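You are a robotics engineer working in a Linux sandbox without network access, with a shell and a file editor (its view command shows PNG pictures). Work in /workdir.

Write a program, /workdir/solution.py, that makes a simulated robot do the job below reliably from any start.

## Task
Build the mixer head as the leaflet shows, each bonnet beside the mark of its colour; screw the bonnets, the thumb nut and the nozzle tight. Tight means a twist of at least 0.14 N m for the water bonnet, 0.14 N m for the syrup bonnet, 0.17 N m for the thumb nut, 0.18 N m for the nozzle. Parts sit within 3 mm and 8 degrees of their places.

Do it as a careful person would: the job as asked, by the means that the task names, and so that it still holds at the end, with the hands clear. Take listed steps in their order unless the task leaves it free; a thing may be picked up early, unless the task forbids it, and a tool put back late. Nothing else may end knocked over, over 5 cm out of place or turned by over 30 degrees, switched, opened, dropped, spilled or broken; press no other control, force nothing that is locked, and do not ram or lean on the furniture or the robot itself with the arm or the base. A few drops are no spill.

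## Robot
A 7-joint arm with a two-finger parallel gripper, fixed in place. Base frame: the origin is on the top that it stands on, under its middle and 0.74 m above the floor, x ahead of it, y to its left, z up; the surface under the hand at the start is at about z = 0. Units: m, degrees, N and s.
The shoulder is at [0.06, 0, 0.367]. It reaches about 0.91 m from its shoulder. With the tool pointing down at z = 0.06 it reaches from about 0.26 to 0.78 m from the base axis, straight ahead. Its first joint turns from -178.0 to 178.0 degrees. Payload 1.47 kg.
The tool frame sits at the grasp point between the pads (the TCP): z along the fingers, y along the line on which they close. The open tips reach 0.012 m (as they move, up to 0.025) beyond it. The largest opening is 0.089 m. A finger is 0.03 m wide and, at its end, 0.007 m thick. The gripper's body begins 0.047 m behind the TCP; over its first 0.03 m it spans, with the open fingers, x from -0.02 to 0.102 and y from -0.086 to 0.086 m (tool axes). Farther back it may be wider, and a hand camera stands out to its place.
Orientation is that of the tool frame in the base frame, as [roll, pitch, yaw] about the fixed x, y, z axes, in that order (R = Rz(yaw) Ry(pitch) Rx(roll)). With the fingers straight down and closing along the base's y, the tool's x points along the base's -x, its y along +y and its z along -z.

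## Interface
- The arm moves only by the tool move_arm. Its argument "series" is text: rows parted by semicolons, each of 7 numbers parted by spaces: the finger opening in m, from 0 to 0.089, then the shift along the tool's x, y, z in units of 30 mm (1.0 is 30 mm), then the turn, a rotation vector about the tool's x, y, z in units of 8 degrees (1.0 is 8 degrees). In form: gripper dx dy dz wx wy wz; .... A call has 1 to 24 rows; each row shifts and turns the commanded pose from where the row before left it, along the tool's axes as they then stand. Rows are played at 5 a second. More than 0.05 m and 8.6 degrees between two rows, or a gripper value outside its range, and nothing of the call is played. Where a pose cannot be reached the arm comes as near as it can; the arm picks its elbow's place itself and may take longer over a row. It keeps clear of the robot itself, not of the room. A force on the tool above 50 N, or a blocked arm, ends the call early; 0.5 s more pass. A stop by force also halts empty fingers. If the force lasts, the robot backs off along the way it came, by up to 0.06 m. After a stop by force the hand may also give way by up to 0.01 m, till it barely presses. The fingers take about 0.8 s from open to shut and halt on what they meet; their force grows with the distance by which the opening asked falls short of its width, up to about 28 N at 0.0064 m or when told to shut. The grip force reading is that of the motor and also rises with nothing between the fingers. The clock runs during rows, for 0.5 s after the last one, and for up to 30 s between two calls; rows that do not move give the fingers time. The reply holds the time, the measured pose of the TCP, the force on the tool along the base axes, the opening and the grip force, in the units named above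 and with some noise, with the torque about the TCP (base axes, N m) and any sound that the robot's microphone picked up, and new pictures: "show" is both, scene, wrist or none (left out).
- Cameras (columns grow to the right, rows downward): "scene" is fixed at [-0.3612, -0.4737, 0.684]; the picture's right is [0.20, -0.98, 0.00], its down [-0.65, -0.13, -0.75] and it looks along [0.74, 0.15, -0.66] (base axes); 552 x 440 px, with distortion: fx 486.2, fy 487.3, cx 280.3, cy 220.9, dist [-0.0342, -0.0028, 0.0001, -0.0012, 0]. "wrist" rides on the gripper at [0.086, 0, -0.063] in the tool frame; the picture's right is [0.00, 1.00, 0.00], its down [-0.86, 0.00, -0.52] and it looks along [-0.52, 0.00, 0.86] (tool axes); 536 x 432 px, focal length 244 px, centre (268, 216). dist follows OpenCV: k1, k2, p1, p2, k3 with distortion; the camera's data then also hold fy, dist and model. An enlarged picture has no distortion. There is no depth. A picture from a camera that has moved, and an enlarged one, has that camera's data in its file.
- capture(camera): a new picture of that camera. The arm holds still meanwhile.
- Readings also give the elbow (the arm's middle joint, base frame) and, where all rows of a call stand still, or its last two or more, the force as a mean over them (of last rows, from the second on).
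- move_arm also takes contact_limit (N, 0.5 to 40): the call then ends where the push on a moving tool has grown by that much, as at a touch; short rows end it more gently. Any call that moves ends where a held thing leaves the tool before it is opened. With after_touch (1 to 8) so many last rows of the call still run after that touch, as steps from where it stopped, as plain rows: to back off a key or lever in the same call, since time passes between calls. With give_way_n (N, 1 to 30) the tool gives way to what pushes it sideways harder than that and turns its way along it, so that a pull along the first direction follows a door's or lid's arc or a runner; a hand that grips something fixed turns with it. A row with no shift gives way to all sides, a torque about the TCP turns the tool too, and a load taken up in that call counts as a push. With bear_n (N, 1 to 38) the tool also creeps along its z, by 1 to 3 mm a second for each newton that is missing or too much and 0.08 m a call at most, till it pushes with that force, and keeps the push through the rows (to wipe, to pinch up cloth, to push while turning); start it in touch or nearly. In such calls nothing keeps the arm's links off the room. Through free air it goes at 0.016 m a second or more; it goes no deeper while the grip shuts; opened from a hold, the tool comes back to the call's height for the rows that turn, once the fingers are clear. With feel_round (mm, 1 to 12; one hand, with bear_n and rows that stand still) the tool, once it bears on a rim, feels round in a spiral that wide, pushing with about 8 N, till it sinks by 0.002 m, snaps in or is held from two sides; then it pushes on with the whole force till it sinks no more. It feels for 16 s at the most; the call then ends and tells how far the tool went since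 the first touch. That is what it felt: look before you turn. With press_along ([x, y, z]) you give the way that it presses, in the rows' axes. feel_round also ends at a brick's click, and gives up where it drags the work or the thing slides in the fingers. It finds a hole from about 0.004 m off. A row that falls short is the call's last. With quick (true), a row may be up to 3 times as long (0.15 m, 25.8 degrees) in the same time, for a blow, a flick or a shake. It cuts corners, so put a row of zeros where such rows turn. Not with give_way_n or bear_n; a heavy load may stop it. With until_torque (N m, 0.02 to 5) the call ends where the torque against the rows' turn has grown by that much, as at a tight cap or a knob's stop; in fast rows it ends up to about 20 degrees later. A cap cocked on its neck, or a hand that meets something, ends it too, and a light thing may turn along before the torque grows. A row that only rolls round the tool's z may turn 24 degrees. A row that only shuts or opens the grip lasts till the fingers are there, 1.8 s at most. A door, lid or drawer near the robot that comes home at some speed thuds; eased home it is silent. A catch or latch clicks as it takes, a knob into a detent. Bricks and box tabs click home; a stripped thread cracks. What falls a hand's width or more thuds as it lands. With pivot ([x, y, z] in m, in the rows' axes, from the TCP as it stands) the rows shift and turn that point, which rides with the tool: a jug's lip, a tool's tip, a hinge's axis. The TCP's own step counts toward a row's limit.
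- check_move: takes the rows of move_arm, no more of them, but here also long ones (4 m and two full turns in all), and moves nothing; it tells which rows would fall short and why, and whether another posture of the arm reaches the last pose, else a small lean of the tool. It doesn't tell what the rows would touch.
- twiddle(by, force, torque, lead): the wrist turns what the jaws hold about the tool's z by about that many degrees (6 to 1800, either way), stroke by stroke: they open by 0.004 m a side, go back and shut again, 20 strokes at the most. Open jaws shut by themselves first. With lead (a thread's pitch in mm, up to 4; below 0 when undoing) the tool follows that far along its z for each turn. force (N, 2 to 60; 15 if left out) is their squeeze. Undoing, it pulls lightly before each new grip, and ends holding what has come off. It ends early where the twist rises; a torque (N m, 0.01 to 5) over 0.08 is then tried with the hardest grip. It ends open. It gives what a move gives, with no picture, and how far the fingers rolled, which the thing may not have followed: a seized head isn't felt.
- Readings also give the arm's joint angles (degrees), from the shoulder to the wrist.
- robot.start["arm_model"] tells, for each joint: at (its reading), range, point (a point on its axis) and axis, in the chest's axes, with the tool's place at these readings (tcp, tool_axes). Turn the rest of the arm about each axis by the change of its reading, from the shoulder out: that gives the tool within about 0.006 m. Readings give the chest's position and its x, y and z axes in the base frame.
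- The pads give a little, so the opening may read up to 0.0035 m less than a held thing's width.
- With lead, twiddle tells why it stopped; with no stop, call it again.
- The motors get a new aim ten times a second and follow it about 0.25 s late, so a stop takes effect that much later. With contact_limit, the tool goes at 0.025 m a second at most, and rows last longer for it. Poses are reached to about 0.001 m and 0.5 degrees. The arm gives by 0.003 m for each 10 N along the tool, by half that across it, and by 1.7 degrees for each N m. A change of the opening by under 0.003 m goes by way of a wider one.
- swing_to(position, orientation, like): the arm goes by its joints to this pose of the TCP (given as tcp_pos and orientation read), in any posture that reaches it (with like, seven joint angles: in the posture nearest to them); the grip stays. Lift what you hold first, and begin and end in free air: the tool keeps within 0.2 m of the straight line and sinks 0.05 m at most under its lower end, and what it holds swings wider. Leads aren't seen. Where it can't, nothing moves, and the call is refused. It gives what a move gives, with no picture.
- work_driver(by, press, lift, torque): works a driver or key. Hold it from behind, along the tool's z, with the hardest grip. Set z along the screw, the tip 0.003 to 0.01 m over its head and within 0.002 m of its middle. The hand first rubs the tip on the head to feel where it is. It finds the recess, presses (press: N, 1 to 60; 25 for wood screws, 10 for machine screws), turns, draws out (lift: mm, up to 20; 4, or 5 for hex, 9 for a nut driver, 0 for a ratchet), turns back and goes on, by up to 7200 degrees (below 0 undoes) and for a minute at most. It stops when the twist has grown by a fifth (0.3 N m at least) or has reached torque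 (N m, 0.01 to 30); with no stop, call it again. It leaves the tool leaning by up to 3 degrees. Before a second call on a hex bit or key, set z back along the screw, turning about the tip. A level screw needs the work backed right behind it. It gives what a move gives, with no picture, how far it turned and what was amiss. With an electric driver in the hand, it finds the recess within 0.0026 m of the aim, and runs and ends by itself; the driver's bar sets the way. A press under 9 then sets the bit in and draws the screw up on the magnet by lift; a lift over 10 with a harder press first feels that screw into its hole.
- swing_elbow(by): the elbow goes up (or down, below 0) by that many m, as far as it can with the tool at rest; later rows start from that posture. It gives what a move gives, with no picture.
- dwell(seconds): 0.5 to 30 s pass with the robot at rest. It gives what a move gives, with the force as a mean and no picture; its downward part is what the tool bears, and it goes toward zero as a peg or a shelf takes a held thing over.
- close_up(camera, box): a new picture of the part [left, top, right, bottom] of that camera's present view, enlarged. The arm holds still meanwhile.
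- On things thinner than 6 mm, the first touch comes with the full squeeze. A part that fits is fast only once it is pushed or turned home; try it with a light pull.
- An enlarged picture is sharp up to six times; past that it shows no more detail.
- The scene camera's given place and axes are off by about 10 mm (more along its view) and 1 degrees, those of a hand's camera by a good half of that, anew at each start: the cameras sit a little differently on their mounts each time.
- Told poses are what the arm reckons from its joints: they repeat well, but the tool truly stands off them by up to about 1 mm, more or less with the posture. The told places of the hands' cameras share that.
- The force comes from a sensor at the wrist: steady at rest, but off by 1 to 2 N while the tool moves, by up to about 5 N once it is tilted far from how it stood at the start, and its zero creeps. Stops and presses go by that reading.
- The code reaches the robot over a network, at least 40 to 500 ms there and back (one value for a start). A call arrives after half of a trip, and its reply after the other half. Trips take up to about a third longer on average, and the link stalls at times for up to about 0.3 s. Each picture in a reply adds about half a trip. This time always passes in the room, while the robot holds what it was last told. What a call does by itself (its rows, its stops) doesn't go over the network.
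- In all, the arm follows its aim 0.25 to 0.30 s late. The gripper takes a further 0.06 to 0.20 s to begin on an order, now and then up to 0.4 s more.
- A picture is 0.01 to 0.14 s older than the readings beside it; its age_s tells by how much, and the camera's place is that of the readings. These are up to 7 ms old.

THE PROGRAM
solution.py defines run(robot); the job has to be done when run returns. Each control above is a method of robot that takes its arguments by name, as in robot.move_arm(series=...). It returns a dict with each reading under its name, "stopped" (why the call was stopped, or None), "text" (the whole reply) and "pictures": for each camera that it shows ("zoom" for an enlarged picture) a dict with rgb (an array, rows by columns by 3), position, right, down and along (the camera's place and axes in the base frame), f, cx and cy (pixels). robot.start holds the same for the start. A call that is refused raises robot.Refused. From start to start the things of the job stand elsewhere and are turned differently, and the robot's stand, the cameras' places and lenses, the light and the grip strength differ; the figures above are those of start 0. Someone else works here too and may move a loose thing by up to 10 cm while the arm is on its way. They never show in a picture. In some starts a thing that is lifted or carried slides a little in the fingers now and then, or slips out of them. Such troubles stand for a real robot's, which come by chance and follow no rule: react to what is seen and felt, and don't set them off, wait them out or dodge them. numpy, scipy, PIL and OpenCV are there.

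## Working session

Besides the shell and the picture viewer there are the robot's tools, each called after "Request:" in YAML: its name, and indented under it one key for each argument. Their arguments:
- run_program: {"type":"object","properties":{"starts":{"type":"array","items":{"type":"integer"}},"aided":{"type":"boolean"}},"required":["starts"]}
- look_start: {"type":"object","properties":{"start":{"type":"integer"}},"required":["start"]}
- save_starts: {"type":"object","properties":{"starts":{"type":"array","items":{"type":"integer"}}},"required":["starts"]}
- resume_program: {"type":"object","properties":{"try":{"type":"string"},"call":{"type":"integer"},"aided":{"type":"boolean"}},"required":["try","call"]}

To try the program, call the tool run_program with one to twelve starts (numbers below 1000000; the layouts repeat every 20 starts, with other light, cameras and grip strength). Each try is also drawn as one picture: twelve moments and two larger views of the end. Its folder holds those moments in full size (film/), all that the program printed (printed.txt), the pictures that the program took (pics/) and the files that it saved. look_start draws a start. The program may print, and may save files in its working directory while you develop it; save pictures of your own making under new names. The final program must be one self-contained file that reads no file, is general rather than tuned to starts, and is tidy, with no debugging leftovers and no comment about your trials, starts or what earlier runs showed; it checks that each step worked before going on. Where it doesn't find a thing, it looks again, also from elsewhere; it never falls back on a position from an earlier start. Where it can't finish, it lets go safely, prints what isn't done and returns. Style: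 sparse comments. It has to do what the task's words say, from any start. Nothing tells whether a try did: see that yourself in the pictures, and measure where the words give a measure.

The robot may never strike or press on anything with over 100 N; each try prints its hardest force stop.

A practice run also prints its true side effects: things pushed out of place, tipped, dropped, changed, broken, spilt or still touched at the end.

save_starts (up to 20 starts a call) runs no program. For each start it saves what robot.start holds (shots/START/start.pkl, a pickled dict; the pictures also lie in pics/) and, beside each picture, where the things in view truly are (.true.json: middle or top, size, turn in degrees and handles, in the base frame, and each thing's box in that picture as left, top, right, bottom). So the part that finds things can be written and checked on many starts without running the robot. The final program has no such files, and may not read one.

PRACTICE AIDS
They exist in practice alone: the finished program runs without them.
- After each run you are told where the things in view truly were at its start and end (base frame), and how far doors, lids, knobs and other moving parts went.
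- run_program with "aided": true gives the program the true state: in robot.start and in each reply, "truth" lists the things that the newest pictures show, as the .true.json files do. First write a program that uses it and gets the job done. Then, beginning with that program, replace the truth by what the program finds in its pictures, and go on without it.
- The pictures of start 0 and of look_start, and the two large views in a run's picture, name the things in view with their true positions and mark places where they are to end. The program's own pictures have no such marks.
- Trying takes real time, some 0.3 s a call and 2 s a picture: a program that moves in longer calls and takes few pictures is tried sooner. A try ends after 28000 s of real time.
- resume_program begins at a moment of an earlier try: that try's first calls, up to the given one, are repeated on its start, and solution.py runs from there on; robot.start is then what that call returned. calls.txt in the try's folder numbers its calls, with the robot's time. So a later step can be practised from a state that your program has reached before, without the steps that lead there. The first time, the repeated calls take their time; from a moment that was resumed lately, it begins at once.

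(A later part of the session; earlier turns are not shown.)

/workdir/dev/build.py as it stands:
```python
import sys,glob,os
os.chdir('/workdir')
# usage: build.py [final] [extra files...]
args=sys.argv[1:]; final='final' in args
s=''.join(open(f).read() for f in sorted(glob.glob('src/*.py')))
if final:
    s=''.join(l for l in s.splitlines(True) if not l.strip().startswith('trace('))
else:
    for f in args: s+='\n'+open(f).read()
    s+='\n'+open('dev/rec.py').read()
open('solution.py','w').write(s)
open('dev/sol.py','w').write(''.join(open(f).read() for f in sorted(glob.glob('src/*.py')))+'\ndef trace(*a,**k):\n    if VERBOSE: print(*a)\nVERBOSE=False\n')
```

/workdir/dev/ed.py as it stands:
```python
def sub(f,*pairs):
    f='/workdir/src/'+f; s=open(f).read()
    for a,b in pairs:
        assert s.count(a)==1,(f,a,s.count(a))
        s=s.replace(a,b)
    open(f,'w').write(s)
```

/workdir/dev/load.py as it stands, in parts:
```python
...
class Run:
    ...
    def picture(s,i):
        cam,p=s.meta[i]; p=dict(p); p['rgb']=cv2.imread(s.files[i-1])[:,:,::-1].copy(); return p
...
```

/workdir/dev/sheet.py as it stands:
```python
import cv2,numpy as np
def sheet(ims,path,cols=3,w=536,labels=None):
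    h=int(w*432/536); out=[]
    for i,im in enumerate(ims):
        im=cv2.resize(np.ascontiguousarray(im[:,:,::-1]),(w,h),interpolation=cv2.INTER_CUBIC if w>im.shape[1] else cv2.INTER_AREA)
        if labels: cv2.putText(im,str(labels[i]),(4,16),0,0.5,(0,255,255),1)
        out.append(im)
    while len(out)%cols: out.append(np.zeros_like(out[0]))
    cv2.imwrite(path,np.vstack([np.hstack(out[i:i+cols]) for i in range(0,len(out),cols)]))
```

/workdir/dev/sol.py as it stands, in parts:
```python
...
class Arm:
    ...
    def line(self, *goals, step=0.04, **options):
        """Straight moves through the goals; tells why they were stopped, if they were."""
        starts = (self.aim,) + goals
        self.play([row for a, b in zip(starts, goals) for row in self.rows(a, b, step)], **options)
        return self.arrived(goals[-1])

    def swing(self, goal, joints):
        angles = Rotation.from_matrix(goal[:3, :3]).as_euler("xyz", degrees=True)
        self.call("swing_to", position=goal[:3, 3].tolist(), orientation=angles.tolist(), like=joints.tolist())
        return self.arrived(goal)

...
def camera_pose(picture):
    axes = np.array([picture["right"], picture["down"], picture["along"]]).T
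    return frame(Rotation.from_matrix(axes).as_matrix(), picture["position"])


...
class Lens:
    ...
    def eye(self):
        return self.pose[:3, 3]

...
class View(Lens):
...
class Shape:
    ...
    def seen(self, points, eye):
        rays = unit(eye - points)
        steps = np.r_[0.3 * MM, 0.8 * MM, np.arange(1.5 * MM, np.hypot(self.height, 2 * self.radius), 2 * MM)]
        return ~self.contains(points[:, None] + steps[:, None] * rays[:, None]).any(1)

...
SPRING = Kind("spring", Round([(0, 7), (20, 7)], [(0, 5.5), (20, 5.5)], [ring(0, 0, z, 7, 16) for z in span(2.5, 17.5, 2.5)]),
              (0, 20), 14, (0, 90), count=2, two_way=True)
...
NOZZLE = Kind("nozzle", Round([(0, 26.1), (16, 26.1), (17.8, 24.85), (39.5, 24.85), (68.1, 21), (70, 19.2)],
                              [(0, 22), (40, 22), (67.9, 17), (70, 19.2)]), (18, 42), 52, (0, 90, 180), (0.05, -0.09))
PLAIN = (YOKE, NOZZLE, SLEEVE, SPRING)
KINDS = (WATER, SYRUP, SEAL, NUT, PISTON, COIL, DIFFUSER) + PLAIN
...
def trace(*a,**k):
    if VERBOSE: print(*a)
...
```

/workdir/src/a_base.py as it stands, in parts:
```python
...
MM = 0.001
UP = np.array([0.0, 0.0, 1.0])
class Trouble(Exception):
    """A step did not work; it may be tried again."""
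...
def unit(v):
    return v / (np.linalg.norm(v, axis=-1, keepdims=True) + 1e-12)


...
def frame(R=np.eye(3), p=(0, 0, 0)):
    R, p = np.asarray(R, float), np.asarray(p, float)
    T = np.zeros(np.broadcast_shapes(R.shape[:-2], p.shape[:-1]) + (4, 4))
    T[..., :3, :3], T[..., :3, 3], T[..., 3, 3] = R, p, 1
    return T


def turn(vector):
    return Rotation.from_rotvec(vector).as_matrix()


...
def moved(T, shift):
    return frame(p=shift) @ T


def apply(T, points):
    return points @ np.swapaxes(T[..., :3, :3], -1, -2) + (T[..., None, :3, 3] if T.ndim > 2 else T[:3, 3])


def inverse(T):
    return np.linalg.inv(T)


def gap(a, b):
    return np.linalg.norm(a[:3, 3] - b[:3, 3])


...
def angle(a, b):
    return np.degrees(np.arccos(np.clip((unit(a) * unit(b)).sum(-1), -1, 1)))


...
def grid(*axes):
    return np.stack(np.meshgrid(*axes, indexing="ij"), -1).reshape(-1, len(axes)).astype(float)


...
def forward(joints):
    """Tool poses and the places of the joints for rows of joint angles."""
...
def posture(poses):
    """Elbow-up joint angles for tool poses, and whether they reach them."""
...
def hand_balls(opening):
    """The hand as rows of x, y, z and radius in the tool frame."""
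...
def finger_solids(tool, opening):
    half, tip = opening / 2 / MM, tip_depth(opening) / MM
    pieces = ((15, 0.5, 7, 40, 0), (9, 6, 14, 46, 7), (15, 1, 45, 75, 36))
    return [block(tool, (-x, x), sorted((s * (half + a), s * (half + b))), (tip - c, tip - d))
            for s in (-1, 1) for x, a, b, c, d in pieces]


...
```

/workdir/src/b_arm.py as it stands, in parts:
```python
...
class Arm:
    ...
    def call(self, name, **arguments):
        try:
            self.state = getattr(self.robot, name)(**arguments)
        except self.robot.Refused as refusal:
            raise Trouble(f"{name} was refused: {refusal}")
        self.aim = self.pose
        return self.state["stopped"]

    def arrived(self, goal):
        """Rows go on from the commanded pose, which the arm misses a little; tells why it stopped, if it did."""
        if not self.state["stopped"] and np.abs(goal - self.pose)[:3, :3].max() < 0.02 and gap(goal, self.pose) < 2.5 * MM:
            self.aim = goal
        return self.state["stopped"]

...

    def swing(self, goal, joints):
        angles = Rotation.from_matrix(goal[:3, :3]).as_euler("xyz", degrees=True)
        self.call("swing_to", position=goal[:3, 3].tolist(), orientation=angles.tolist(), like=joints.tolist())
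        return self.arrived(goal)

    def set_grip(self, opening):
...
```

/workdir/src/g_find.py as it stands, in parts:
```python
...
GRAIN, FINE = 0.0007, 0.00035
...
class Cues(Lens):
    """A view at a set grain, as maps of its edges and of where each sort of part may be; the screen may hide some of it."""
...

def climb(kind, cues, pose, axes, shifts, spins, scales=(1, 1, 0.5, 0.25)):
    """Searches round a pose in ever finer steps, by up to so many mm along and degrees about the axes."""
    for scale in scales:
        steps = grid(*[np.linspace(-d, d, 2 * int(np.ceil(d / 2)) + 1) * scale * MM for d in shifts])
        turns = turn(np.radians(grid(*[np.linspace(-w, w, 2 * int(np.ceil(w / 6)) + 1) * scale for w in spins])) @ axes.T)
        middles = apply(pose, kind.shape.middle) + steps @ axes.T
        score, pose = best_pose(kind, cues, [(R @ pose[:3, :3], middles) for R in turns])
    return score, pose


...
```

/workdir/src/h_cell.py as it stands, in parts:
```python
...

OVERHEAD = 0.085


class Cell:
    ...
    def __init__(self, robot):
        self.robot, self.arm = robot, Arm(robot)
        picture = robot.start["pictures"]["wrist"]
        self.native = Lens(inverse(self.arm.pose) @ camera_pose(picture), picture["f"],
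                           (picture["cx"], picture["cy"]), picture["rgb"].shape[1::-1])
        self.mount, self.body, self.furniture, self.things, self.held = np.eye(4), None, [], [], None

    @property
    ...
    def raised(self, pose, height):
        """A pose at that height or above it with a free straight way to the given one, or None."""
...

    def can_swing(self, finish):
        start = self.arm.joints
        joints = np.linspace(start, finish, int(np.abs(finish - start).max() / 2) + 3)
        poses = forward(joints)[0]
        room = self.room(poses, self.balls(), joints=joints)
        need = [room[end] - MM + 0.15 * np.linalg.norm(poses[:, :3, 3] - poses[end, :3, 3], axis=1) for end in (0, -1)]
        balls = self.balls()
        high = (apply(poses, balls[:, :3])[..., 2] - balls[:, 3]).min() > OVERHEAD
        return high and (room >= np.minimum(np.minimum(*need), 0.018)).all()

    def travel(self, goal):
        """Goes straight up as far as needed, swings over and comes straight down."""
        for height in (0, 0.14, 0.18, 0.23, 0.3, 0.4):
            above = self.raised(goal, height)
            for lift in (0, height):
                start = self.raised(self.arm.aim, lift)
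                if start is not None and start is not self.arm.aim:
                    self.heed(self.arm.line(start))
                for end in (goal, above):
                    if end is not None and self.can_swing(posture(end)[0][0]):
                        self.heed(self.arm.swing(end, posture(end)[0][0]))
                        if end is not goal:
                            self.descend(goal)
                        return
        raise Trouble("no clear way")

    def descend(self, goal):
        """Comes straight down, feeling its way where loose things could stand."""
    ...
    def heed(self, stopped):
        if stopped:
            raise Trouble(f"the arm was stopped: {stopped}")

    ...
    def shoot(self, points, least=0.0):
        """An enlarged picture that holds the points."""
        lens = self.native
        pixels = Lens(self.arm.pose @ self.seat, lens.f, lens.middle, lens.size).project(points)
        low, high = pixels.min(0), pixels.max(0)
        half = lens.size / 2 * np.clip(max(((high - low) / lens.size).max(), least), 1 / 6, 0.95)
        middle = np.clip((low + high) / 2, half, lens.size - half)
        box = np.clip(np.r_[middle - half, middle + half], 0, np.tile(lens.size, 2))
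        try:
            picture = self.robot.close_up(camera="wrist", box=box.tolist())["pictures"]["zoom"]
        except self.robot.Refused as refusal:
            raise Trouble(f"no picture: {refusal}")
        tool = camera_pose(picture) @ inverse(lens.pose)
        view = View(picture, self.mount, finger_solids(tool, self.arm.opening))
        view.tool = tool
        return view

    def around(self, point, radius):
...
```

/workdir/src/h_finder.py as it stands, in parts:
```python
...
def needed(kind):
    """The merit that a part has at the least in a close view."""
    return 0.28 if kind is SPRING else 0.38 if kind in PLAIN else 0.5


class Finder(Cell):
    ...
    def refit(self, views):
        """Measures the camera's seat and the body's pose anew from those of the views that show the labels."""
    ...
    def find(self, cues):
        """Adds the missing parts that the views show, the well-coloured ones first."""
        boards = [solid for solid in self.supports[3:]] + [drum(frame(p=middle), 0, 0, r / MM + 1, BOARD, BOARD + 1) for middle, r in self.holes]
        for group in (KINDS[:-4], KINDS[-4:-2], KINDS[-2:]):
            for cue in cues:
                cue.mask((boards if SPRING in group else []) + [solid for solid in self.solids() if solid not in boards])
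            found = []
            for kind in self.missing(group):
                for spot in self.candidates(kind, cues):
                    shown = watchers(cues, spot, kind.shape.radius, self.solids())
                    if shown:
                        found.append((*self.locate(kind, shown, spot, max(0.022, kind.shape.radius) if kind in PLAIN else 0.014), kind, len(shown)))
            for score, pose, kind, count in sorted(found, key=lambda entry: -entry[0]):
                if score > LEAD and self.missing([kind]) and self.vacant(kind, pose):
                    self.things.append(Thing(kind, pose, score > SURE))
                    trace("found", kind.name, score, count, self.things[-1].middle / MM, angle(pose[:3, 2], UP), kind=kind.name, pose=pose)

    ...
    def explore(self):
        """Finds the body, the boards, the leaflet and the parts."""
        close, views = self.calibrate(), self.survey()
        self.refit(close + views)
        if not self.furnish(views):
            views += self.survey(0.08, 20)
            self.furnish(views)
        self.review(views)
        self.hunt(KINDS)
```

```bash
cd /workdir/dev && cat > t15.py <<'E'
from load import *
pose=lambda p,o: frame(Rotation.from_euler('xyz',o,degrees=True).as_matrix(),p)
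rv=lambda R: Rotation.from_matrix(R).as_rotvec(degrees=True)
r=Run('013_start11'); cmd=None; calls=[l for l in r.log if l[0]=='call']
N=frame(np.array([[0,1,0],[-.8572,0,-.5150],[-.5150,0,.8572]]).T,[.0861,0,-.0631])
N=frame(Rotation.from_matrix(N[:3,:3]).as_matrix(),N[:3,3])
for i,l in enumerate(calls[:135]):
    old=cmd
    if l[1]=='swing_to': cmd=pose(l[2]['position'],l[2]['orientation'])
    elif l[1]=='move_arm' and cmd is not None:
        if l[3]['stopped'] or 'bear_n' in l[2]: cmd=pose(l[3]['tcp_pos'],l[3]['orientation'])
        else:
            for row in l[2]['series'].split(';'):
                v=np.array(row.split(),float); cmd=cmd@frame(turn(np.radians(8*v[4:])),v[1:4]*.03)
    if i<75 or cmd is None: continue
    if 'tcp_pos' in l[3]:
        T=pose(l[3]['tcp_pos'],l[3]['orientation']); print(i,l[1][:5],'%3.0f'%(gap(old,cmd)/MM),(T-cmd)[:3,3]/MM,rv(T[:3,:3]@cmd[:3,:3].T), np.array(l[3]['chest position'])/MM)
    elif l[4]:
        T=camera_pose(list(l[4].values())[0])@inverse(N); print(i,'   cam   ',(T-cmd)[:3,3]/MM,rv(T[:3,:3]@cmd[:3,:3].T))
E
OMP_NUM_THREADS=1 timeout 200 python3 t15.py
```

```text
75    cam    [ 0.27 -0.54  0.88] [ 0.14 -0.02  0.05]
76 move_  29 [0.7 0.6 1.5] [ 0.02 -0.14  0.07] [ -0.2   0.2 367. ]
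77 swing 517 [-0.34  0.24  0.1 ] [-0.26  0.04  0.08] [ -0.2   0.2 367. ]
78 move_  25 [ 0.06  0.04 -0.73] [-0.26  0.04 -0.12] [ -0.2   0.2 367. ]
79    cam    [ 0.43 -0.23 -0.28] [-0.28  0.2  -0.09]
80    cam    [ 0.43 -0.23 -0.28] [-0.28  0.2  -0.09]
81 move_   8 [ 0.13  0.26 -0.6 ] [-0.26  0.04 -0.  ] [ -0.2   0.2 367. ]
82 move_   6 [0. 0. 0.] [0. 0. 0.] [ -0.2   0.2 367. ]
83 move_  22 [0. 0. 0.] [0. 0. 0.] [ -0.2   0.2 367. ]
84 move_   0 [ 0.   0.  -0.1] [0. 0. 0.] [ -0.2   0.2 367. ]
85 move_  59 [-0.3 -0.2 -0.2] [0.05 0.08 0.07] [ -0.2   0.2 367. ]
86    cam    [ 0.41 -0.68 -0.21] [-0.06  0.17  0.06]
87 swing 280 [1.01 0.59 0.02] [-0.08 -0.06  0.1 ] [ -0.2   0.2 367. ]
88    cam    [ 1.05 -0.17  0.5 ] [-0.13  0.04  0.15]
89 swing  17 [ 0.12  0.02 -0.58] [0.06 0.13 0.2 ] [ -0.2   0.2 367. ]
90    cam    [ 0.34 -0.45 -0.23] [0.11 0.08 0.19]
91    cam    [ 0.34 -0.46 -0.23] [0.11 0.08 0.18]
92 move_   0 [ 0.02 -0.08  0.62] [0.06 0.13 0.2 ] [ -0.2   0.2 367. ]
93 swing  20 [0.09 0.79 0.35] [-0.    0.04 -0.23] [ -0.2   0.2 367. ]
94    cam    [ 0.69 -0.23  0.32] [-0.06  0.28 -0.11]
95 move_   6 [ 0.43 -0.08  0.15] [-0.    0.04 -0.13] [ -0.2   0.2 367. ]
96 move_  48 [0.42 0.42 0.05] [-0.07  0.12 -0.13] [ -0.2   0.2 367. ]
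97 move_   6 [0.22 0.42 0.15] [-0.    0.04 -0.13] [ -0.2   0.2 367. ]
98 move_   0 [0.22 0.42 0.25] [-0.    0.04 -0.13] [ -0.2   0.2 367. ]
99 move_  60 [ 0.3  -0.1  -0.45] [-0.06  0.08 -0.  ] [ -0.2   0.2 367. ]
100    cam    [ 0.64 -0.23  0.49] [-0.05  0.22  0.04]
101 move_  29 [-0.1 -0.5 -0.5] [-0. -0. -0.] [ -0.2   0.2 367. ]
102 swing 182 [-0.33 -0.19 -0.6 ] [-0.26  0.26 -0.19] [ -0.2   0.2 367. ]
103 move_  18 [-0.03  0.01 -0.1 ] [ 0.24  0.05 -0.19] [ -0.2   0.2 367. ]
104    cam    [ 0.23 -0.51 -0.11] [ 0.12  0.25 -0.15]
105    cam    [ 0.22 -0.51 -0.1 ] [ 0.11  0.25 -0.15]
106 move_   2 [-0.09 -0.19  0.91] [ 0.23  0.04 -0.  ] [ -0.2   0.2 367. ]
107 move_  30 [-0.29  0.21  0.31] [ 0.16  0.12 -0.  ] [ -0.2   0.2 367. ]
108 move_   0 [-0.19  0.31  0.51] [ 0.16  0.12 -0.  ] [ -0.2   0.2 367. ]
109 move_  60 [-0.4   0.4   0.51] [ 0.07 -0.07 -0.  ] [ -0.2   0.2 367. ]
110    cam    [ 0.23 -0.2   0.21] [-0.04  0.15  0.03]
111 swing 186 [-0.14  0.75  0.32] [-0.2  0.2  0.1] [ -0.2   0.2 367. ]
112    cam    [0.14 0.11 0.61] [-0.13  0.39  0.13]
113 swing  17 [ 0.06 -0.05 -0.18] [ 0.03  0.09 -0.1 ] [ -0.2   0.2 367. ]
114    cam    [ 0.25 -0.06 -0.27] [ 0.02 -0.01 -0.06]
115    cam    [ 0.26 -0.15 -0.26] [ 0.02 -0.02 -0.06]
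116 move_   0 [-0.04  0.05 -0.18] [ 0.03  0.09 -0.1 ] [ -0.2   0.2 367. ]
117 swing  20 [ 0.06 -0.55  0.16] [0.08 0.14 0.15] [ -0.2   0.2 367. ]
118    cam    [ 0.29 -0.88  0.44] [0.1  0.31 0.22]
119 move_   6 [ 0.52  0.04 -0.14] [0.1  0.04 0.25] [ -0.2   0.2 367. ]
120 move_  48 [0.12 0.14 0.26] [0.08 0.14 0.25] [ -0.2   0.2 367. ]
121 move_   6 [ 0.02  0.04 -0.14] [0.08 0.14 0.25] [ -0.2   0.2 367. ]
122 move_   0 [-0.08  0.04 -0.04] [0.08 0.14 0.25] [ -0.2   0.2 367. ]
123 move_  60 [ 0.1  -0.4  -0.14] [-0.  0. -0.] [ -0.2   0.2 367. ]
124    cam    [ 0.33 -0.75  0.04] [ 0.02  0.17 -0.01]
125 move_  29 [-0.1  0.   0.6] [ 0.03 -0.1  -0.  ] [ -0.2   0.2 367. ]
126 swing 298 [ 0.62 -0.   -0.3 ] [ 0.1  -0.06  0.13] [ -0.2   0.2 367. ]
127 move_  18 [ 0.12  0.2  -0.01] [ 0.1  -0.06  0.13] [ -0.2   0.2 367. ]
128    cam    [ 0.43 -0.42  0.  ] [0.01 0.07 0.14]
129    cam    [ 0.43 -0.42  0.  ] [0.01 0.07 0.14]
130 move_   3 [-0.56  0.23  0.1 ] [ 0.1  -0.06 -0.  ] [ -0.2   0.2 367. ]
131 move_  30 [ 0.04 -0.07  0.1 ] [ 0.1  -0.06 -0.  ] [ -0.2   0.2 367. ]
132 move_   0 [ 0.04 -0.17 -0.  ] [ 0.1  -0.06 -0.  ] [ -0.2   0.2 367. ]
133 move_  60 [-0.5 -0.   0.1] [ 0.09 -0.05 -0.  ] [ -0.2   0.2 367. ]
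134    cam    [-0.09 -0.21  0.19] [-0.08  0.11  0.  ]
```

```bash
cd /workdir/dev && cat > t16.py <<'E'
from load import *
import sys
for n in sys.argv[1:]:
    r=Run(n); q=np.array(r.start['joint angles']); acc=[]; seen=set()
    for l in r.log:
        if l[0] in('call','refused') and l[1]=='swing_to':
            q1=np.array(l[2]['like']); P=forward(np.linspace(q,q1,40))[0][:,:3,3]; d=unit(P[-1]-P[0]); t=np.clip((P-P[0])@d,0,np.linalg.norm(P[-1]-P[0]))
            dev=np.linalg.norm(P-P[0]-t[:,None]*d,axis=1).max(); sink=min(P[0,2],P[-1,2])-P[:,2].min()
            if l[0]=='refused':
                k=tuple(q1.round())+tuple(q.round())
                if k not in seen: print('REF',q.round(),q1.round(),'dev %.3f sink %.3f'%(dev,sink),P[0],P[-1],l[3][:200] if not seen else '')
                seen.add(k)
            else: acc.append((dev,sink,np.abs(np.array(l[3]['joint angles'])-q1).max(),l[3]['time_s']-t0,np.abs(q1-q).max()))
        if l[0]=='call' and 'joint angles' in l[3]: q=np.array(l[3]['joint angles'])
        if l[0]=='call': t0=l[3].get('time_s',0)
        elif l[0]=='start': t0=0
    acc=np.array(acc); print(n,len(acc),'max',acc.max(0)); print(acc[np.argsort(-acc[:,0])[:3]],acc[np.argsort(-acc[:,1])[:3]])
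E
OMP_NUM_THREADS=1 timeout 200 python3 t16.py 013_start9 013_start4 013_start11; grep -n -A12 -m1 REFUSED ../runs/013_start9/trace.txt | cut -c1-150; grep -c "no clear way" ../runs/013_start9/trace.txt; tail -12 ../runs/013_start9/trace.txt | cut -c1-150
```

```text
REF [-28.  41.  -3. 103. -35.  87. 154.] [-34.  23.  -0. 111.  -2.  76.  -3.] dev 0.012 sink 0.000 [ 0.32 -0.32  0.14] [ 0.39 -0.23  0.18] it found no way there; nothing moved
REF [-28.  41.  -3. 103. -35.  87. 155.] [-34.  23.  -0. 111.  -2.  76.  -3.] dev 0.012 sink 0.000 [ 0.32 -0.32  0.14] [ 0.39 -0.23  0.18] 
REF [  4.   6.  -1. 170.  75. -29.  -7.] [-64.   6.  -0. 153. -62. -13.  40.] dev 0.095 sink 0.000 [ 0.31 -0.17  0.14] [ 0.35 -0.33  0.18] 
REF [  4.   6.  -1. 170.  75. -29.  -7.] [-64.   6.  -0. 152. -62. -13.  40.] dev 0.095 sink 0.000 [ 0.31 -0.17  0.14] [ 0.35 -0.33  0.18] 
REF [  4.   6.  -1. 170.  75. -29.  -7.] [-29.  -9.  -0. 141.  13.  35. -39.] dev 0.084 sink 0.002 [ 0.31 -0.17  0.14] [ 0.45 -0.2   0.27] 
013_start9 52 max [  0.09   0.02  13.8  541.5  179.48]
[[  0.09   0.     0.6    2.7   68.03]
 [  0.07   0.     1.66  72.9  108.14]
 [  0.06   0.01   1.7   31.3   69.54]] [[  0.02   0.02   4.2   68.2   55.54]
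 [  0.03   0.01   1.8    2.8   86.12]
 [  0.01   0.01   0.7  377.9  157.09]]
013_start4 105 max [   0.14    0.04   16.2  1301.9   260.88]
[[  0.14   0.     1.6    2.3   72.4 ]
 [  0.08   0.     1.8    4.2   93.91]
 [  0.07   0.     1.38  63.9  100.99]] [[  0.05   0.04   0.33   3.4   81.78]
 [  0.04   0.03   0.8    2.2   63.22]
 [  0.06   0.02   2.32   2.9  102.12]]
013_start11 81 max [   0.09    0.01   14.7  1247.1   162.7 ]
[[  0.09   0.     1.9    3.9  135.26]
 [  0.06   0.     1.1  129.   103.21]
 [  0.05   0.     2.3    2.3   45.98]] [[  0.01   0.01   1.5    2.2   53.96]
 [  0.02   0.01   9.2  272.2   95.14]
 [  0.03   0.01   0.54  15.4   35.75]]
92:[207 p69 368s] REFUSED swing_to it found no way there; nothing moved
93-[207 p69 368s] TROUBLE water bonnet swing_to was refused: it found no way there; nothing moved
94-[209 p70 370s] hold water bonnet 0.55 0.42  [ 0.04  0.05 -0.41] 0.00 open 32.40
95-[210 p70 370s] REFUSED swing_to it found no way there; nothing moved
96-[210 p70 370s] TROUBLE water bonnet swing_to was refused: it found no way there; nothing moved
97-[212 p71 372s] hold water bonnet 0.55 0.57  [ 0.1   0.05 -0.4 ] 0.00 open 32.40
98-[216 p72 381s] hold water bonnet 0.62 0.45  [ 0.45  0.69 -0.12] 0.00 open 32.40
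99-[219 p72 388s]    stop: stopped in row 4: the force on the tool changed by as much as was asked; the commanded pose now lies on the row's line, as 
100-[219 p72 388s] parked water bonnet 1.59
101-[226 p74 399s] inspect water bonnet 0.82 [ 0.25 -2.11 -0.35] tilt 0.05 z 0.20
102-[227 p75 399s] plan water bonnet 0.00 0.00 None
103-[231 p76 407s] hover water bonnet 0.82 [0.14 0.83 0.  ]
104-[235 p76 415s] shut -0.10 [-0.03  0.67  0.06] [ 0.3  0.  -0.2]
2
[349 p107 617s] hold syrup bonnet 0.68 0.36  [ 0.33  0.52 -0.05] 0.00 open 32.40
[350 p107 617s] REFUSED swing_to it found no way there; nothing moved
[350 p107 617s] TROUBLE syrup bonnet swing_to was refused: it found no way there; nothing moved
[352 p108 619s] hold syrup bonnet 0.66 0.53  [ 0.41  0.62 -0.01] 0.00 open 32.40
[353 p108 619s] REFUSED swing_to it found no way there; nothing moved
[353 p108 619s] TROUBLE syrup bonnet swing_to was refused: it found no way there; nothing moved
[355 p109 622s] hold syrup bonnet 0.68 0.28  [ 0.31  0.54 -0.05] 0.00 open 32.40
[356 p109 622s] REFUSED swing_to it found no way there; nothing moved
[356 p109 622s] TROUBLE syrup bonnet swing_to was refused: it found no way there; nothing moved
[357 p110 622s] hold syrup bonnet 0.67 0.52  [ 0.32  0.54 -0.05] 0.00 open 32.40
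[358 p110 622s] REFUSED swing_to it found no way there; nothing moved
[359 p110 622s] REFUSED swing_to it found no way there; nothing moved
```

```bash
cd /workdir && grep -n -B3 -m1 -i "refus" runs/013_start9/calls.txt | cut -c1-200; sed -n 203,208p runs/013_start9/calls.txt | cut -c1-160; wc -l runs/013_start9/calls.txt; tail -3 runs/013_start9/calls.txt | cut -c1-160; grep -n REFUSED runs/013_start9/trace.txt | cut -c1-40 | head -5; cd dev; cat > t17.py <<'E'
from load import *
r=Run('013_start9'); q=None; k=0; seen=set()
for l in r.log:
    if l[0] in('call','refused'): k+=1
    if l[0]=='refused':
        q1=np.array(l[2]['like']); key=tuple((q1/5).round())
        if key in seen: continue
        seen.add(key)
        Q=np.linspace(q,q1,9); T,at=forward(Q); b=hand_balls(.033); P=apply(T,b[:,:3])
        print(k,q.tolist(),q1.round(1).tolist()); print('  tilt',angle(T[:,:3,2],-UP).round(),'low',((P[...,2]-b[:,3]).min(1)*1000).round(),'camz',(apply(T,np.array([[.09,0,-.07]]))[:,0,2]*1000).round(),'wrist',(at[:,4,2]*1000).round())
    if l[0]=='call' and 'joint angles' in l[3]: q=np.array(l[3]['joint angles'])
E
python3 t17.py
```

```text
203 363.8 s move_arm
204 366.0 s move_arm
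205 366.4 s close_up
206 368.1 s move_arm
207 369.8 s move_arm
208 370.2 s close_up
334 runs/013_start9/calls.txt
332 621.9 s move_arm
333 622.4 s close_up
334 623.7 s close_up
92:[207 p69 368s] REFUSED swing_to it fo
95:[210 p70 370s] REFUSED swing_to it fo
131:[296 p89 570s] REFUSED swing_to it f
134:[299 p90 572s] REFUSED swing_to it f
137:[302 p91 575s] REFUSED swing_to it f
207 [-28.3, 40.8, -3.0, 103.3, -35.4, 86.9, 154.5] [-33.7, 23.3, -0.0, 111.0, -1.9, 75.8, -2.7]
  tilt [60. 56. 52. 48. 44. 40. 36. 33. 30.] low [116. 110. 108. 111. 116. 121. 128. 139. 153.] camz [253. 250. 239. 223. 207. 192. 184. 185. 195.] wrist [323. 337. 351. 365. 379. 392. 406. 419. 432.]
296 [4.3, 6.4, -1.1, 169.8, 75.2, -28.8, -7.3] [-63.9, 5.7, -0.0, 152.5, -62.0, -13.2, 40.3]
  tilt [30. 31. 32. 33. 34. 34. 33. 32. 30.] low [113. 117. 124. 133. 142. 149. 154. 155. 153.] camz [246. 251. 259. 269. 279. 286. 290. 290. 286.] wrist [316. 320. 325. 330. 336. 342. 349. 356. 364.]
305 [4.3, 6.4, -1.1, 169.8, 75.2, -28.8, -7.3] [-63.9, 5.7, -0.0, 152.5, -62.0, -13.2, 40.3]
  tilt [30. 31. 32. 33. 34. 34. 33. 32. 30.] low [113. 117. 124. 133. 142. 149. 154. 155. 153.] camz [246. 251. 259. 269. 279. 286. 290. 290. 286.] wrist [316. 320. 325. 330. 336. 342. 349. 356. 364.]
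359 [4.3, 6.4, -1.1, 169.8, 75.2, -28.8, -7.3] [-29.3, -9.1, -0.0, 141.4, 12.7, 35.3, -38.9]
  tilt [30. 26. 24. 24. 24. 23. 22. 19. 15.] low [113. 110. 117. 131. 150. 171. 194. 218. 242.] camz [246. 240. 245. 258. 277. 298. 320. 341. 359.] wrist [316. 330. 346. 365. 386. 410. 436. 463. 492.]
```

```bash
cd /workdir && cat > dev/x6.py <<'E'
def run(robot):
    arm=Arm(robot); arm.grip=0.0
    def sw(q,up=0):
        T=moved(forward(q)[0][0],UP*up); q=posture(T)[0][0] if up else q
        t=arm.state['time_s']
        try: arm.swing(T,np.array(q,float)); return 'ok(%.1fs d%.0f)'%(arm.state['time_s']-t,np.abs(arm.joints-q).max())
        except Trouble as e: return None
    def rows(q):
        P=forward(np.linspace(arm.joints,q,30))[0]; arm.line(*P[1:]); trace('rows',arm.joints-q)
    def back(q):
        if not sw(q): trace('  back refused'); rows(q)
    def case(a,b):
        for f in (1,.75,.5,.25):
            r=sw(a+f*(b-a)); trace('frac',f,r)
            if r:
                trace('  rest',sw(b)); back(a); break
        c=b.copy(); c[6]=a[6]; r=sw(c); trace('same q7',r)
        if r: trace('  then',sw(b)); back(a)
        for up in (.03,.08):
            r=sw(b,up); trace('goal up',up,r)
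            if r: back(a)
        for up in (.02,.05,.1):
            A=arm.aim; arm.line(moved(A,UP*up)); r=sw(b); trace('start up',up,r)
            if r: back(a); break
            arm.line(A)
    a=arm.joints; case(a,np.array([-33.7, 23.3, -0.0, 111.0, -1.9, 75.8, -2.7]))
    arm.line(moved(arm.aim,UP*.12)); trace('mid',sw(np.array([-20,0,0,140,20,30,60.])))
    a=np.array([4.3, 6.4, -1.1, 169.8, 75.2, -28.8, -7.3]); trace('to2 high',sw(a,.08)); arm.line(forward(a)[0][0],step=.01); trace(arm.joints)
    case(arm.joints,np.array([-63.9, 5.7, -0.0, 152.5, -62.0, -13.2, 40.3]))
E
python3 dev/build.py dev/x6.py
```

```text
(no output)
```

Request:
resume_program:
  try: "013_start9"
  call: 206

```text
start 9: the program ran to its end; ended at 459 s after 50 calls; force stops 0; side effects: mh bonnet is still touched; picture: runs/014_start9/film.png
truly, at the start (base frame, m): ceramic sleeve middle [0.037, -0.316, 0.017], turned -43.0 degrees; flow piston middle [0.149, -0.033, 0.022], turned 39.0 degrees; spring middle [0.536, -0.33, 0.01], turned -57.0 degrees; solenoid coil middle [0.834, -0.122, 0.027], turned 11.0 degrees; ceramic sleeve middle [0.46, -0.051, 0.017], turned -93.0 degrees; flow piston middle [0.417, -0.082, 0.022], turned -155.0 degrees; spring middle [0.286, -0.37, 0.01], turned 16.0 degrees; solenoid coil middle [0.504, -0.119, 0.015], turned 86.0 degrees; coil yoke middle [0.815, -0.183, 0.022], turned 11.0 degrees; nozzle seal middle [0.702, -0.197, 0.023], turned 11.0 degrees; diffuser middle [0.591, -0.268, 0.021], turned -127.0 degrees; water bonnet middle [0.318, -0.323, 0.017], turned 103.0 degrees; syrup bonnet middle [0.311, -0.16, 0.017], turned 25.0 degrees; thumb nut middle [0.822, -0.058, 0.02], turned 101.0 degrees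; nozzle middle [0.712, -0.38, 0.035], turned 51.0 degrees; regulator parts board middle [0.18, -0.225, 0.006], turned 0.0 degrees
truly, at the end (base frame, m): ceramic sleeve middle [0.516, -0.225, 0.045], turned 22.0 degrees; flow piston middle [0.516, -0.226, 0.058], turned 68.0 degrees; spring middle [0.516, -0.225, 0.081], turned -54.0 degrees; solenoid coil middle [0.834, -0.122, 0.027], turned 11.0 degrees; ceramic sleeve middle [0.384, -0.225, 0.045], turned -110.0 degrees; flow piston middle [0.385, -0.225, 0.058], turned -176.0 degrees; spring middle [0.384, -0.225, 0.081], turned 61.0 degrees; solenoid coil middle [0.504, -0.119, 0.015], turned 86.0 degrees; coil yoke middle [0.815, -0.183, 0.022], turned 11.0 degrees; nozzle seal middle [0.702, -0.197, 0.023], turned 11.0 degrees; diffuser middle [0.591, -0.268, 0.021], turned -127.0 degrees; water bonnet middle [0.312, -0.162, 0.13], turned -130.0 degrees; syrup bonnet middle [0.311, -0.16, 0.017], turned 25.0 degrees; thumb nut middle [0.822, -0.058, 0.02], turned 101.0 degrees; nozzle middle [0.712, -0.38, 0.035], turned 51.0 degrees; regulator parts board middle [0.18, -0.225, 0.006], turned 0.0 degrees
real 230 cpu 0 pics 0
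```

```bash
cd /workdir && cut -c1-140 runs/014_start9/trace.txt
```

```text
[1 p0 0s] REFUSED swing_to it found no way there; nothing moved
[1 p0 0s] frac 1 None
[2 p0 372s] frac 0.75 ok(3.9s d0)
[3 p0 374s]   rest ok(1.9s d0)
[4 p0 374s] REFUSED swing_to it found no way there; nothing moved
[4 p0 374s]   back refused
[6 p0 382s] rows [ 27.1   6.3 -31.3   1.5  18.1  -8.2 -13.6]
[7 p0 384s] same q7 ok(1.7s d2)
[8 p0 388s]   then ok(4.3s d0)
[9 p0 388s] REFUSED swing_to it found no way there; nothing moved
[9 p0 388s]   back refused
[11 p0 396s] rows [ 27.5   6.3 -31.8   1.7  18.2  -8.4 -13.9]
[12 p0 396s] REFUSED swing_to it found no way there; nothing moved
[12 p0 396s] goal up 0.03 None
[13 p0 396s] REFUSED swing_to it found no way there; nothing moved
[13 p0 396s] goal up 0.08 None
[15 p0 398s] REFUSED swing_to it found no way there; nothing moved
[15 p0 398s] start up 0.02 None
[18 p0 401s] REFUSED swing_to it found no way there; nothing moved
[18 p0 401s] start up 0.05 None
[21 p0 404s] REFUSED swing_to it found no way there; nothing moved
[21 p0 404s] start up 0.10 None
[24 p0 412s] mid ok(3.7s d12)
[25 p0 414s] to2 high ok(2.4s d1)
[26 p0 417s] [ -58.7  -10.5   24.3  166.5 -103.4   11.4  133. ]
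[27 p0 417s] REFUSED swing_to it found no way there; nothing moved
[27 p0 417s] frac 1 None
[28 p0 417s] REFUSED swing_to it found no way there; nothing moved
[28 p0 417s] frac 0.75 None
[29 p0 420s] frac 0.50 ok(2.9s d4)
[30 p0 422s]   rest ok(2.0s d2)
[31 p0 422s] REFUSED swing_to it found no way there; nothing moved
[31 p0 422s]   back refused
[33 p0 430s] rows [ 16.3   0.6 -16.1   0.5   0.5   3.1  -1.4]
[34 p0 432s] same q7 ok(1.9s d3)
[35 p0 432s] REFUSED swing_to it found no way there; nothing moved
[35 p0 432s]   then None
[36 p0 432s] REFUSED swing_to it found no way there; nothing moved
[36 p0 432s]   back refused
[38 p0 440s] rows [ 19.5   0.6 -19.9   0.5   0.4   3.2  -2. ]
[39 p0 440s] REFUSED swing_to it found no way there; nothing moved
[39 p0 440s] goal up 0.03 None
[40 p0 445s] goal up 0.08 ok(4.7s d3)
[43 p0 450s] REFUSED swing_to it found no way there; nothing moved
[43 p0 450s] start up 0.02 None
[46 p0 453s] REFUSED swing_to it found no way there; nothing moved
[46 p0 453s] start up 0.05 None
[49 p0 457s] REFUSED swing_to it found no way there; nothing moved
[49 p0 457s] start up 0.10 None
```

```bash
cd /workdir
cd dev && python3 - <<'E'
from ed import sub
sub('b_arm.py',('''    def swing(self, goal, joints):
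        angles = Rotation.from_matrix(goal[:3, :3]).as_euler("xyz", degrees=True)
        self.call("swing_to", position=goal[:3, 3].tolist(), orientation=angles.tolist(), like=joints.tolist())
        return self.arrived(goal)
''','''    def swing(self, goal, joints, splits=3):
        """Goes by the joints, in halves where the arm finds no way at once."""
        angles = Rotation.from_matrix(goal[:3, :3]).as_euler("xyz", degrees=True)
        try:
            self.call("swing_to", position=goal[:3, 3].tolist(), orientation=angles.tolist(), like=joints.tolist())
        except Trouble:
            if not splits:
                raise
            halfway = (self.joints + joints) / 2
            return self.swing(forward(halfway)[0][0], halfway, splits - 1) or self.swing(goal, joints, splits - 1)
        return self.arrived(goal)
'''))
sub('h_cell.py',('''        self.mount, self.body, self.furniture, self.things, self.held = np.eye(4), None, [], [], None
''','''        self.mount, self.drift = np.eye(4), np.zeros(3)
        self.body, self.furniture, self.things, self.held = None, [], [], None
'''),
('''    def can_swing(self, finish):
        start = self.arm.joints
        joints = np.linspace(start, finish, int(np.abs(finish - start).max() / 2) + 3)
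        poses = forward(joints)[0]
        room = self.room(poses, self.balls(), joints=joints)
        need = [room[end] - MM + 0.15 * np.linalg.norm(poses[:, :3, 3] - poses[end, :3, 3], axis=1) for end in (0, -1)]
        balls = self.balls()
        high = (apply(poses, balls[:, :3])[..., 2] - balls[:, 3]).min() > OVERHEAD
        return high and (room >= np.minimum(np.minimum(*need), 0.018)).all()

    def travel(self, goal):
        """Goes straight up as far as needed, swings over and comes straight down."""
        for height in (0, 0.14, 0.18, 0.23, 0.3, 0.4):
            above = self.raised(goal, height)
            for lift in (0, height):
                start = self.raised(self.arm.aim, lift)
                if start is not None and start is not self.arm.aim:
                    self.heed(self.arm.line(start))
                for end in (goal, above):
                    if end is not None and self.can_swing(posture(end)[0][0]):
                        self.heed(self.arm.swing(end, posture(end)[0][0]))
                        if end is not goal:
                            self.descend(goal)
                        return
        raise Trouble("no clear way")
''','''    def can_swing(self, route):
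        joints = np.vstack([np.linspace(a, b, int(np.abs(b - a).max() / 2) + 3) for a, b in zip([self.arm.joints] + route, route)])
        poses, balls = forward(joints)[0], self.balls()
        if (apply(poses, balls[:, :3])[..., 2] - balls[:, 3]).min() < OVERHEAD:
            return False
        room = self.room(poses, balls, joints=joints)
        need = [room[end] - MM + 0.15 * np.linalg.norm(poses[:, :3, 3] - poses[end, :3, 3], axis=1) for end in (0, -1)]
        return (room >= np.minimum(np.minimum(*need), 0.018)).all()

    def swing_over(self, goal, detours):
        """Swings to the goal, directly or by way of high postures; tells whether there was a clear way."""
        start, finish = self.arm.joints, posture(goal)[0][0]
        first, middle, last = (start + share * (finish - start) for share in (0, 0.5, 1))
        for vias in ([], [middle], [first], [last], [first, last])[:5 if detours else 1]:
            route = [np.r_[via[0], ALOFT, via[6]] for via in vias] + [finish]
            if self.can_swing(route):
                for joints in route:
                    try:
                        stopped = self.arm.swing(goal if joints is finish else forward(joints)[0][0], joints)
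                    except Trouble:
                        break
                    self.heed(stopped)
                else:
                    trace("via", len(vias)) if vias else None
                    return True
        return False

    def travel(self, goal):
        """Goes straight up as far as needed, swings over and comes straight down."""
        for height in (0, 0.14, 0.18, 0.23, 0.3, 0.4):
            above = self.raised(goal, height)
            for lift in (0, height):
                start = self.raised(self.arm.aim, lift)
                if start is not None and start is not self.arm.aim:
                    self.heed(self.arm.line(start))
                for end in (goal, above):
                    if end is not None and self.swing_over(end, lift > 0.15):
                        if end is not goal:
                            self.descend(goal)
                        return
        raise Trouble("no clear way")
'''),
('''OVERHEAD = 0.085
''','''OVERHEAD = 0.085
ALOFT = np.array([-15, 0, 130, 0, 65])
'''),
('''        tool = camera_pose(picture) @ inverse(lens.pose)
        view = View(picture, self.mount, finger_solids(tool, self.arm.opening))
        view.tool = tool
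        return view
''','''        picture = dict(picture, position=picture["position"] - self.drift)
        tool = camera_pose(picture) @ inverse(lens.pose)
        view = View(picture, self.mount, finger_solids(tool, self.arm.opening))
        view.tool, view.aim = tool, self.arm.aim
        return view

    def tie(self, views):
        """The camera's told places stand a little off the poses that the arm is sent to; takes that out of the views."""
        terms = np.vstack([np.hstack([np.eye(3), view.told[:3, :3]]) for view in views] + [0.7 * np.eye(3, 6)])
        gaps = np.concatenate([view.told[:3, 3] - view.aim[:3, 3] for view in views] + [-0.7 * self.drift])
        drift, arm = np.linalg.lstsq(terms, gaps, rcond=None)[0].reshape(2, 3)
        R = Rotation.from_matrix([view.aim[:3, :3].T @ view.told[:3, :3] for view in views]).mean().as_matrix()
        self.native.pose, self.drift = frame(R, R @ arm), self.drift + drift
        trace("tied", self.drift / MM, R @ arm / MM, drift=self.drift, native=self.native.pose)
        for view in views:
            view.told = moved(view.told, -drift)
'''))
sub('h_finder.py',('''        self.refit(close + views)
''','''        self.tie(close + views)
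        self.refit(close + views)
'''),
('''    return 0.28 if kind is SPRING else 0.38 if kind in PLAIN else 0.5''','''    return 0.28 if kind is SPRING else 0.38 if kind is NOZZLE else 0.48 if kind in PLAIN else 0.54'''),
("kind, len(shown)))","kind))"),("for score, pose, kind, count in","for score, pose, kind in"),("score, count, self.things","score, self.things"))
sub('g_find.py',('''def climb(kind, cues, pose, axes, shifts, spins, scales=(1, 1, 0.5, 0.25)):
    """Searches round a pose in ever finer steps, by up to so many mm along and degrees about the axes."""
    for scale in scales:
        steps = grid(*[np.linspace(-d, d, 2 * int(np.ceil(d / 2)) + 1) * scale * MM for d in shifts])
        turns = turn(np.radians(grid(*[np.linspace(-w, w, 2 * int(np.ceil(w / 6)) + 1) * scale for w in spins])) @ axes.T)
''','''def climb(kind, cues, pose, axes, shifts, spins, scales=(1, 1, 0.5, 0.25), step=2.0):
    """Searches round a pose in ever finer steps, by up to so many mm along and degrees about the axes."""
    for scale in scales:
        steps = grid(*[np.linspace(-d, d, 2 * int(np.ceil(d / step)) + 1) * scale * MM for d in shifts])
        turns = turn(np.radians(grid(*[np.linspace(-w, w, 2 * int(np.ceil(w / 3 / step)) + 1) * scale for w in spins])) @ axes.T)
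'''))
E
cd .. && python3 dev/build.py && cd dev && cat > t18.py <<'E'
from load import *
import sys,time
K={k.name:k for k in KINDS}
for n in sys.argv[1:]:
    r=Run(n); last=None
    for d in r.data:
        if d[1]=='hold':
            kind=K[d[2]['kind']]; v=r.view(d[3]); exp=d[2]['pose']; axes=v.tool[:3,:3]; t=time.time()
            if n=='013_start9' and d[3]>90: break
            mid=apply(exp,kind.shape.middle); cues=[Cues(v,mid,FINE)]
            near,p0=climb(kind,cues,exp,axes,(0.8,0.5,0),(0,0,0))
            far,p=climb(kind,cues,p0,axes,(12,0,14),(0,24,0),(1,0.2),1.0)
            far,p=climb(kind,cues,p,axes,(0.5,0.3,0.5),(0,1,0),(1,0.5))
            print(d[3],kind.name[:6],'%.2f %.2f'%(near,far),((apply(p,kind.shape.middle)-mid)@axes/MM).round(1),'%.0f'%angle(p[:3,2],exp[:3,2]),'!' if far>1.12*near+.03 else '',end=' | ')
    print('\n',time.time()-t)
E
OMP_NUM_THREADS=1 timeout 500 python3 t18.py 013_start4 013_start11
```

```text
29 sleeve 0.68 0.51 [-5.5  0.4  4.9] 2  | 30 sleeve 0.63 0.63 [-0.6  0.   0.6] 1  | 32 sleeve 0.35 0.37 [ 0.1 -0.6 -0.5] 0  | 33 sleeve 0.32 0.26 [13.7 -0.3 -6.7] 17  | 34 sleeve 0.31 0.39 [-0.2  0.4 -0.2] 1 ! | 35 sleeve 0.24 0.33 [-1.2  0.5  0.2] 1 ! | 44 sleeve 0.46 0.47 [ 0.  -0.1  0.2] 1  | 45 sleeve 0.35 0.35 [-0.7  0.2  0.7] 0  | 61 sleeve 0.47 0.44 [ 0.9 -0.1 -0.8] 0  | 62 sleeve 0.39 0.40 [-2.1 -0.2  2.4] 1  | 69 piston 0.59 0.60 [-0.4 -0.   0.9] 1  | 70 piston 0.50 0.49 [ 0.5  0.  -0.5] 1  | 77 piston 0.64 0.63 [ 0.7 -0.  -0.7] 1  | 78 piston 0.57 0.52 [ 2.2 -0.  -2.4] 1  | 85 spring 0.51 0.46 [ 5.7 -1.3 -7. ] 10  | 86 spring 0.31 0.31 [ 2.3 -1.1 -1.9] 9  | 93 spring 0.30 0.31 [ 1.6 -1.   0.2] 1  | 94 spring 0.36 0.37 [ 7.3 -1.7 -6.3] 17  | 101 water  0.64 0.52 [ 2.3 -0.1 -2.8] 2  | 102 water  0.61 0.50 [-3.2 -0.   3.7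] 2  | 111 syrup  0.70 0.60 [-2.  -0.   2.5] 1  | 112 syrup  0.66 0.56 [ 1.2 -0.1 -1.7] 1  | 121 coil 0.64 0.61 [ 0.4 -0.4  0.1] 2  | 122 coil 0.62 0.52 [ 1.5  0.1 -1.7] 1  | 129 coil 0.93 0.92 [ 1.  -0.4 -0.6] 0  | 130 coil 0.86 0.75 [-3.4  0.1  3.2] 0  | 137 yoke 0.66 0.65 [ 1.3 -0.4 -0.5] 0  | 138 yoke 0.67 0.59 [ 1.3 -0.3 -0.9] 0  | 145 thumb  0.78 0.77 [ 2.3 -0.2 -2.2] 2  | 146 thumb  0.74 0.73 [ 0.6 -0.1 -0.6] 1  | 155 seal 0.83 0.83 [ 0.3 -0.1 -0.1] 1  | 156 seal 0.78 0.72 [ 0.6 -0.  -0.7] 0  | 163 diffus 0.68 0.62 [-2.8 -0.5  3.3] 2  | 164 diffus 0.59 0.51 [ 1.4 -0.1 -1.9] 2  | 171 nozzle 0.33 0.35 [-2.  -0.1  2.4] 2  | 172 nozzle 0.32 0.31 [-1.4  0.1  1.2] 1  | 
 0.10979819297790527
21 sleeve 0.50 0.51 [-0.1 -0.1  0.4] 0  | 22 sleeve 0.46 0.44 [-2.  -0.3  1.9] 0  | 29 sleeve 0.61 0.49 [-8.5 -0.1  6.9] 3  | 30 sleeve 0.47 0.32 [-13.2  -0.3  11.4] 6  | 37 piston 0.67 0.61 [-5.5 -0.   5.8] 3  | 38 piston 0.63 0.53 [ 3.5 -0.  -3.7] 3  | 45 piston 0.65 0.65 [ 0.5  0.  -0.6] 1  | 46 piston 0.58 0.54 [ 2.7  0.  -3.4] 3  | 53 spring 0.43 0.43 [ 7.2 -0.1 -7.2] 18  | 54 spring 0.42 0.39 [-6.9  1.   4.5] 17  | 61 spring 0.46 0.43 [ 8.   0.2 -9.1] 14  | 62 spring 0.35 0.38 [-9.1  0.1  6.9] 3  | 69 water  0.56 0.50 [ 1.9 -0.4 -2. ] 0  | 70 water  0.61 0.48 [-3.7 -0.1  4.1] 2  | 79 syrup  0.68 0.65 [-2.9  0.1  2.5] 0  | 80 syrup  0.62 0.56 [-4.7 -0.1  2.7] 2  | 89 coil 0.69 0.60 [ 4.6 -0.1 -2.8] 2  | 90 coil 0.75 0.45 [-8.1  0.2  8.9] 3  | 97 coil 0.82 0.81 [-2.2  0.   1.8] 1  | 98 coil 0.75 0.68 [ 1.7 -0.  -1.5] 0  | 105 yoke 0.61 0.47 [-13.1   0.3  10.6] 6  | 106 yoke 0.42 0.42 [-8.5 -0.   7.4] 4  | 113 thumb  0.77 0.56 [-10.8  -0.1   9. ] 3  | 114 thumb  0.73 0.57 [-8.9 -0.1  6.8] 3  | 123 seal 0.70 0.32 [-11.6   0.   13.9] 2  | 124 seal 0.69 0.68 [ 1.2 -0.  -0.9] 1  | 131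 diffus 0.71 0.55 [-4.7 -0.1  5.4] 3  | 132 diffus 0.67 0.68 [ 0.2  0.  -0.4] 1  | 139 nozzle 0.35 0.30 [  8.2   0.5 -10. ] 6  | 140 nozzle 0.28 0.30 [-12.3   0.5  10. ] 6  | 
 0.1679520606994629
```

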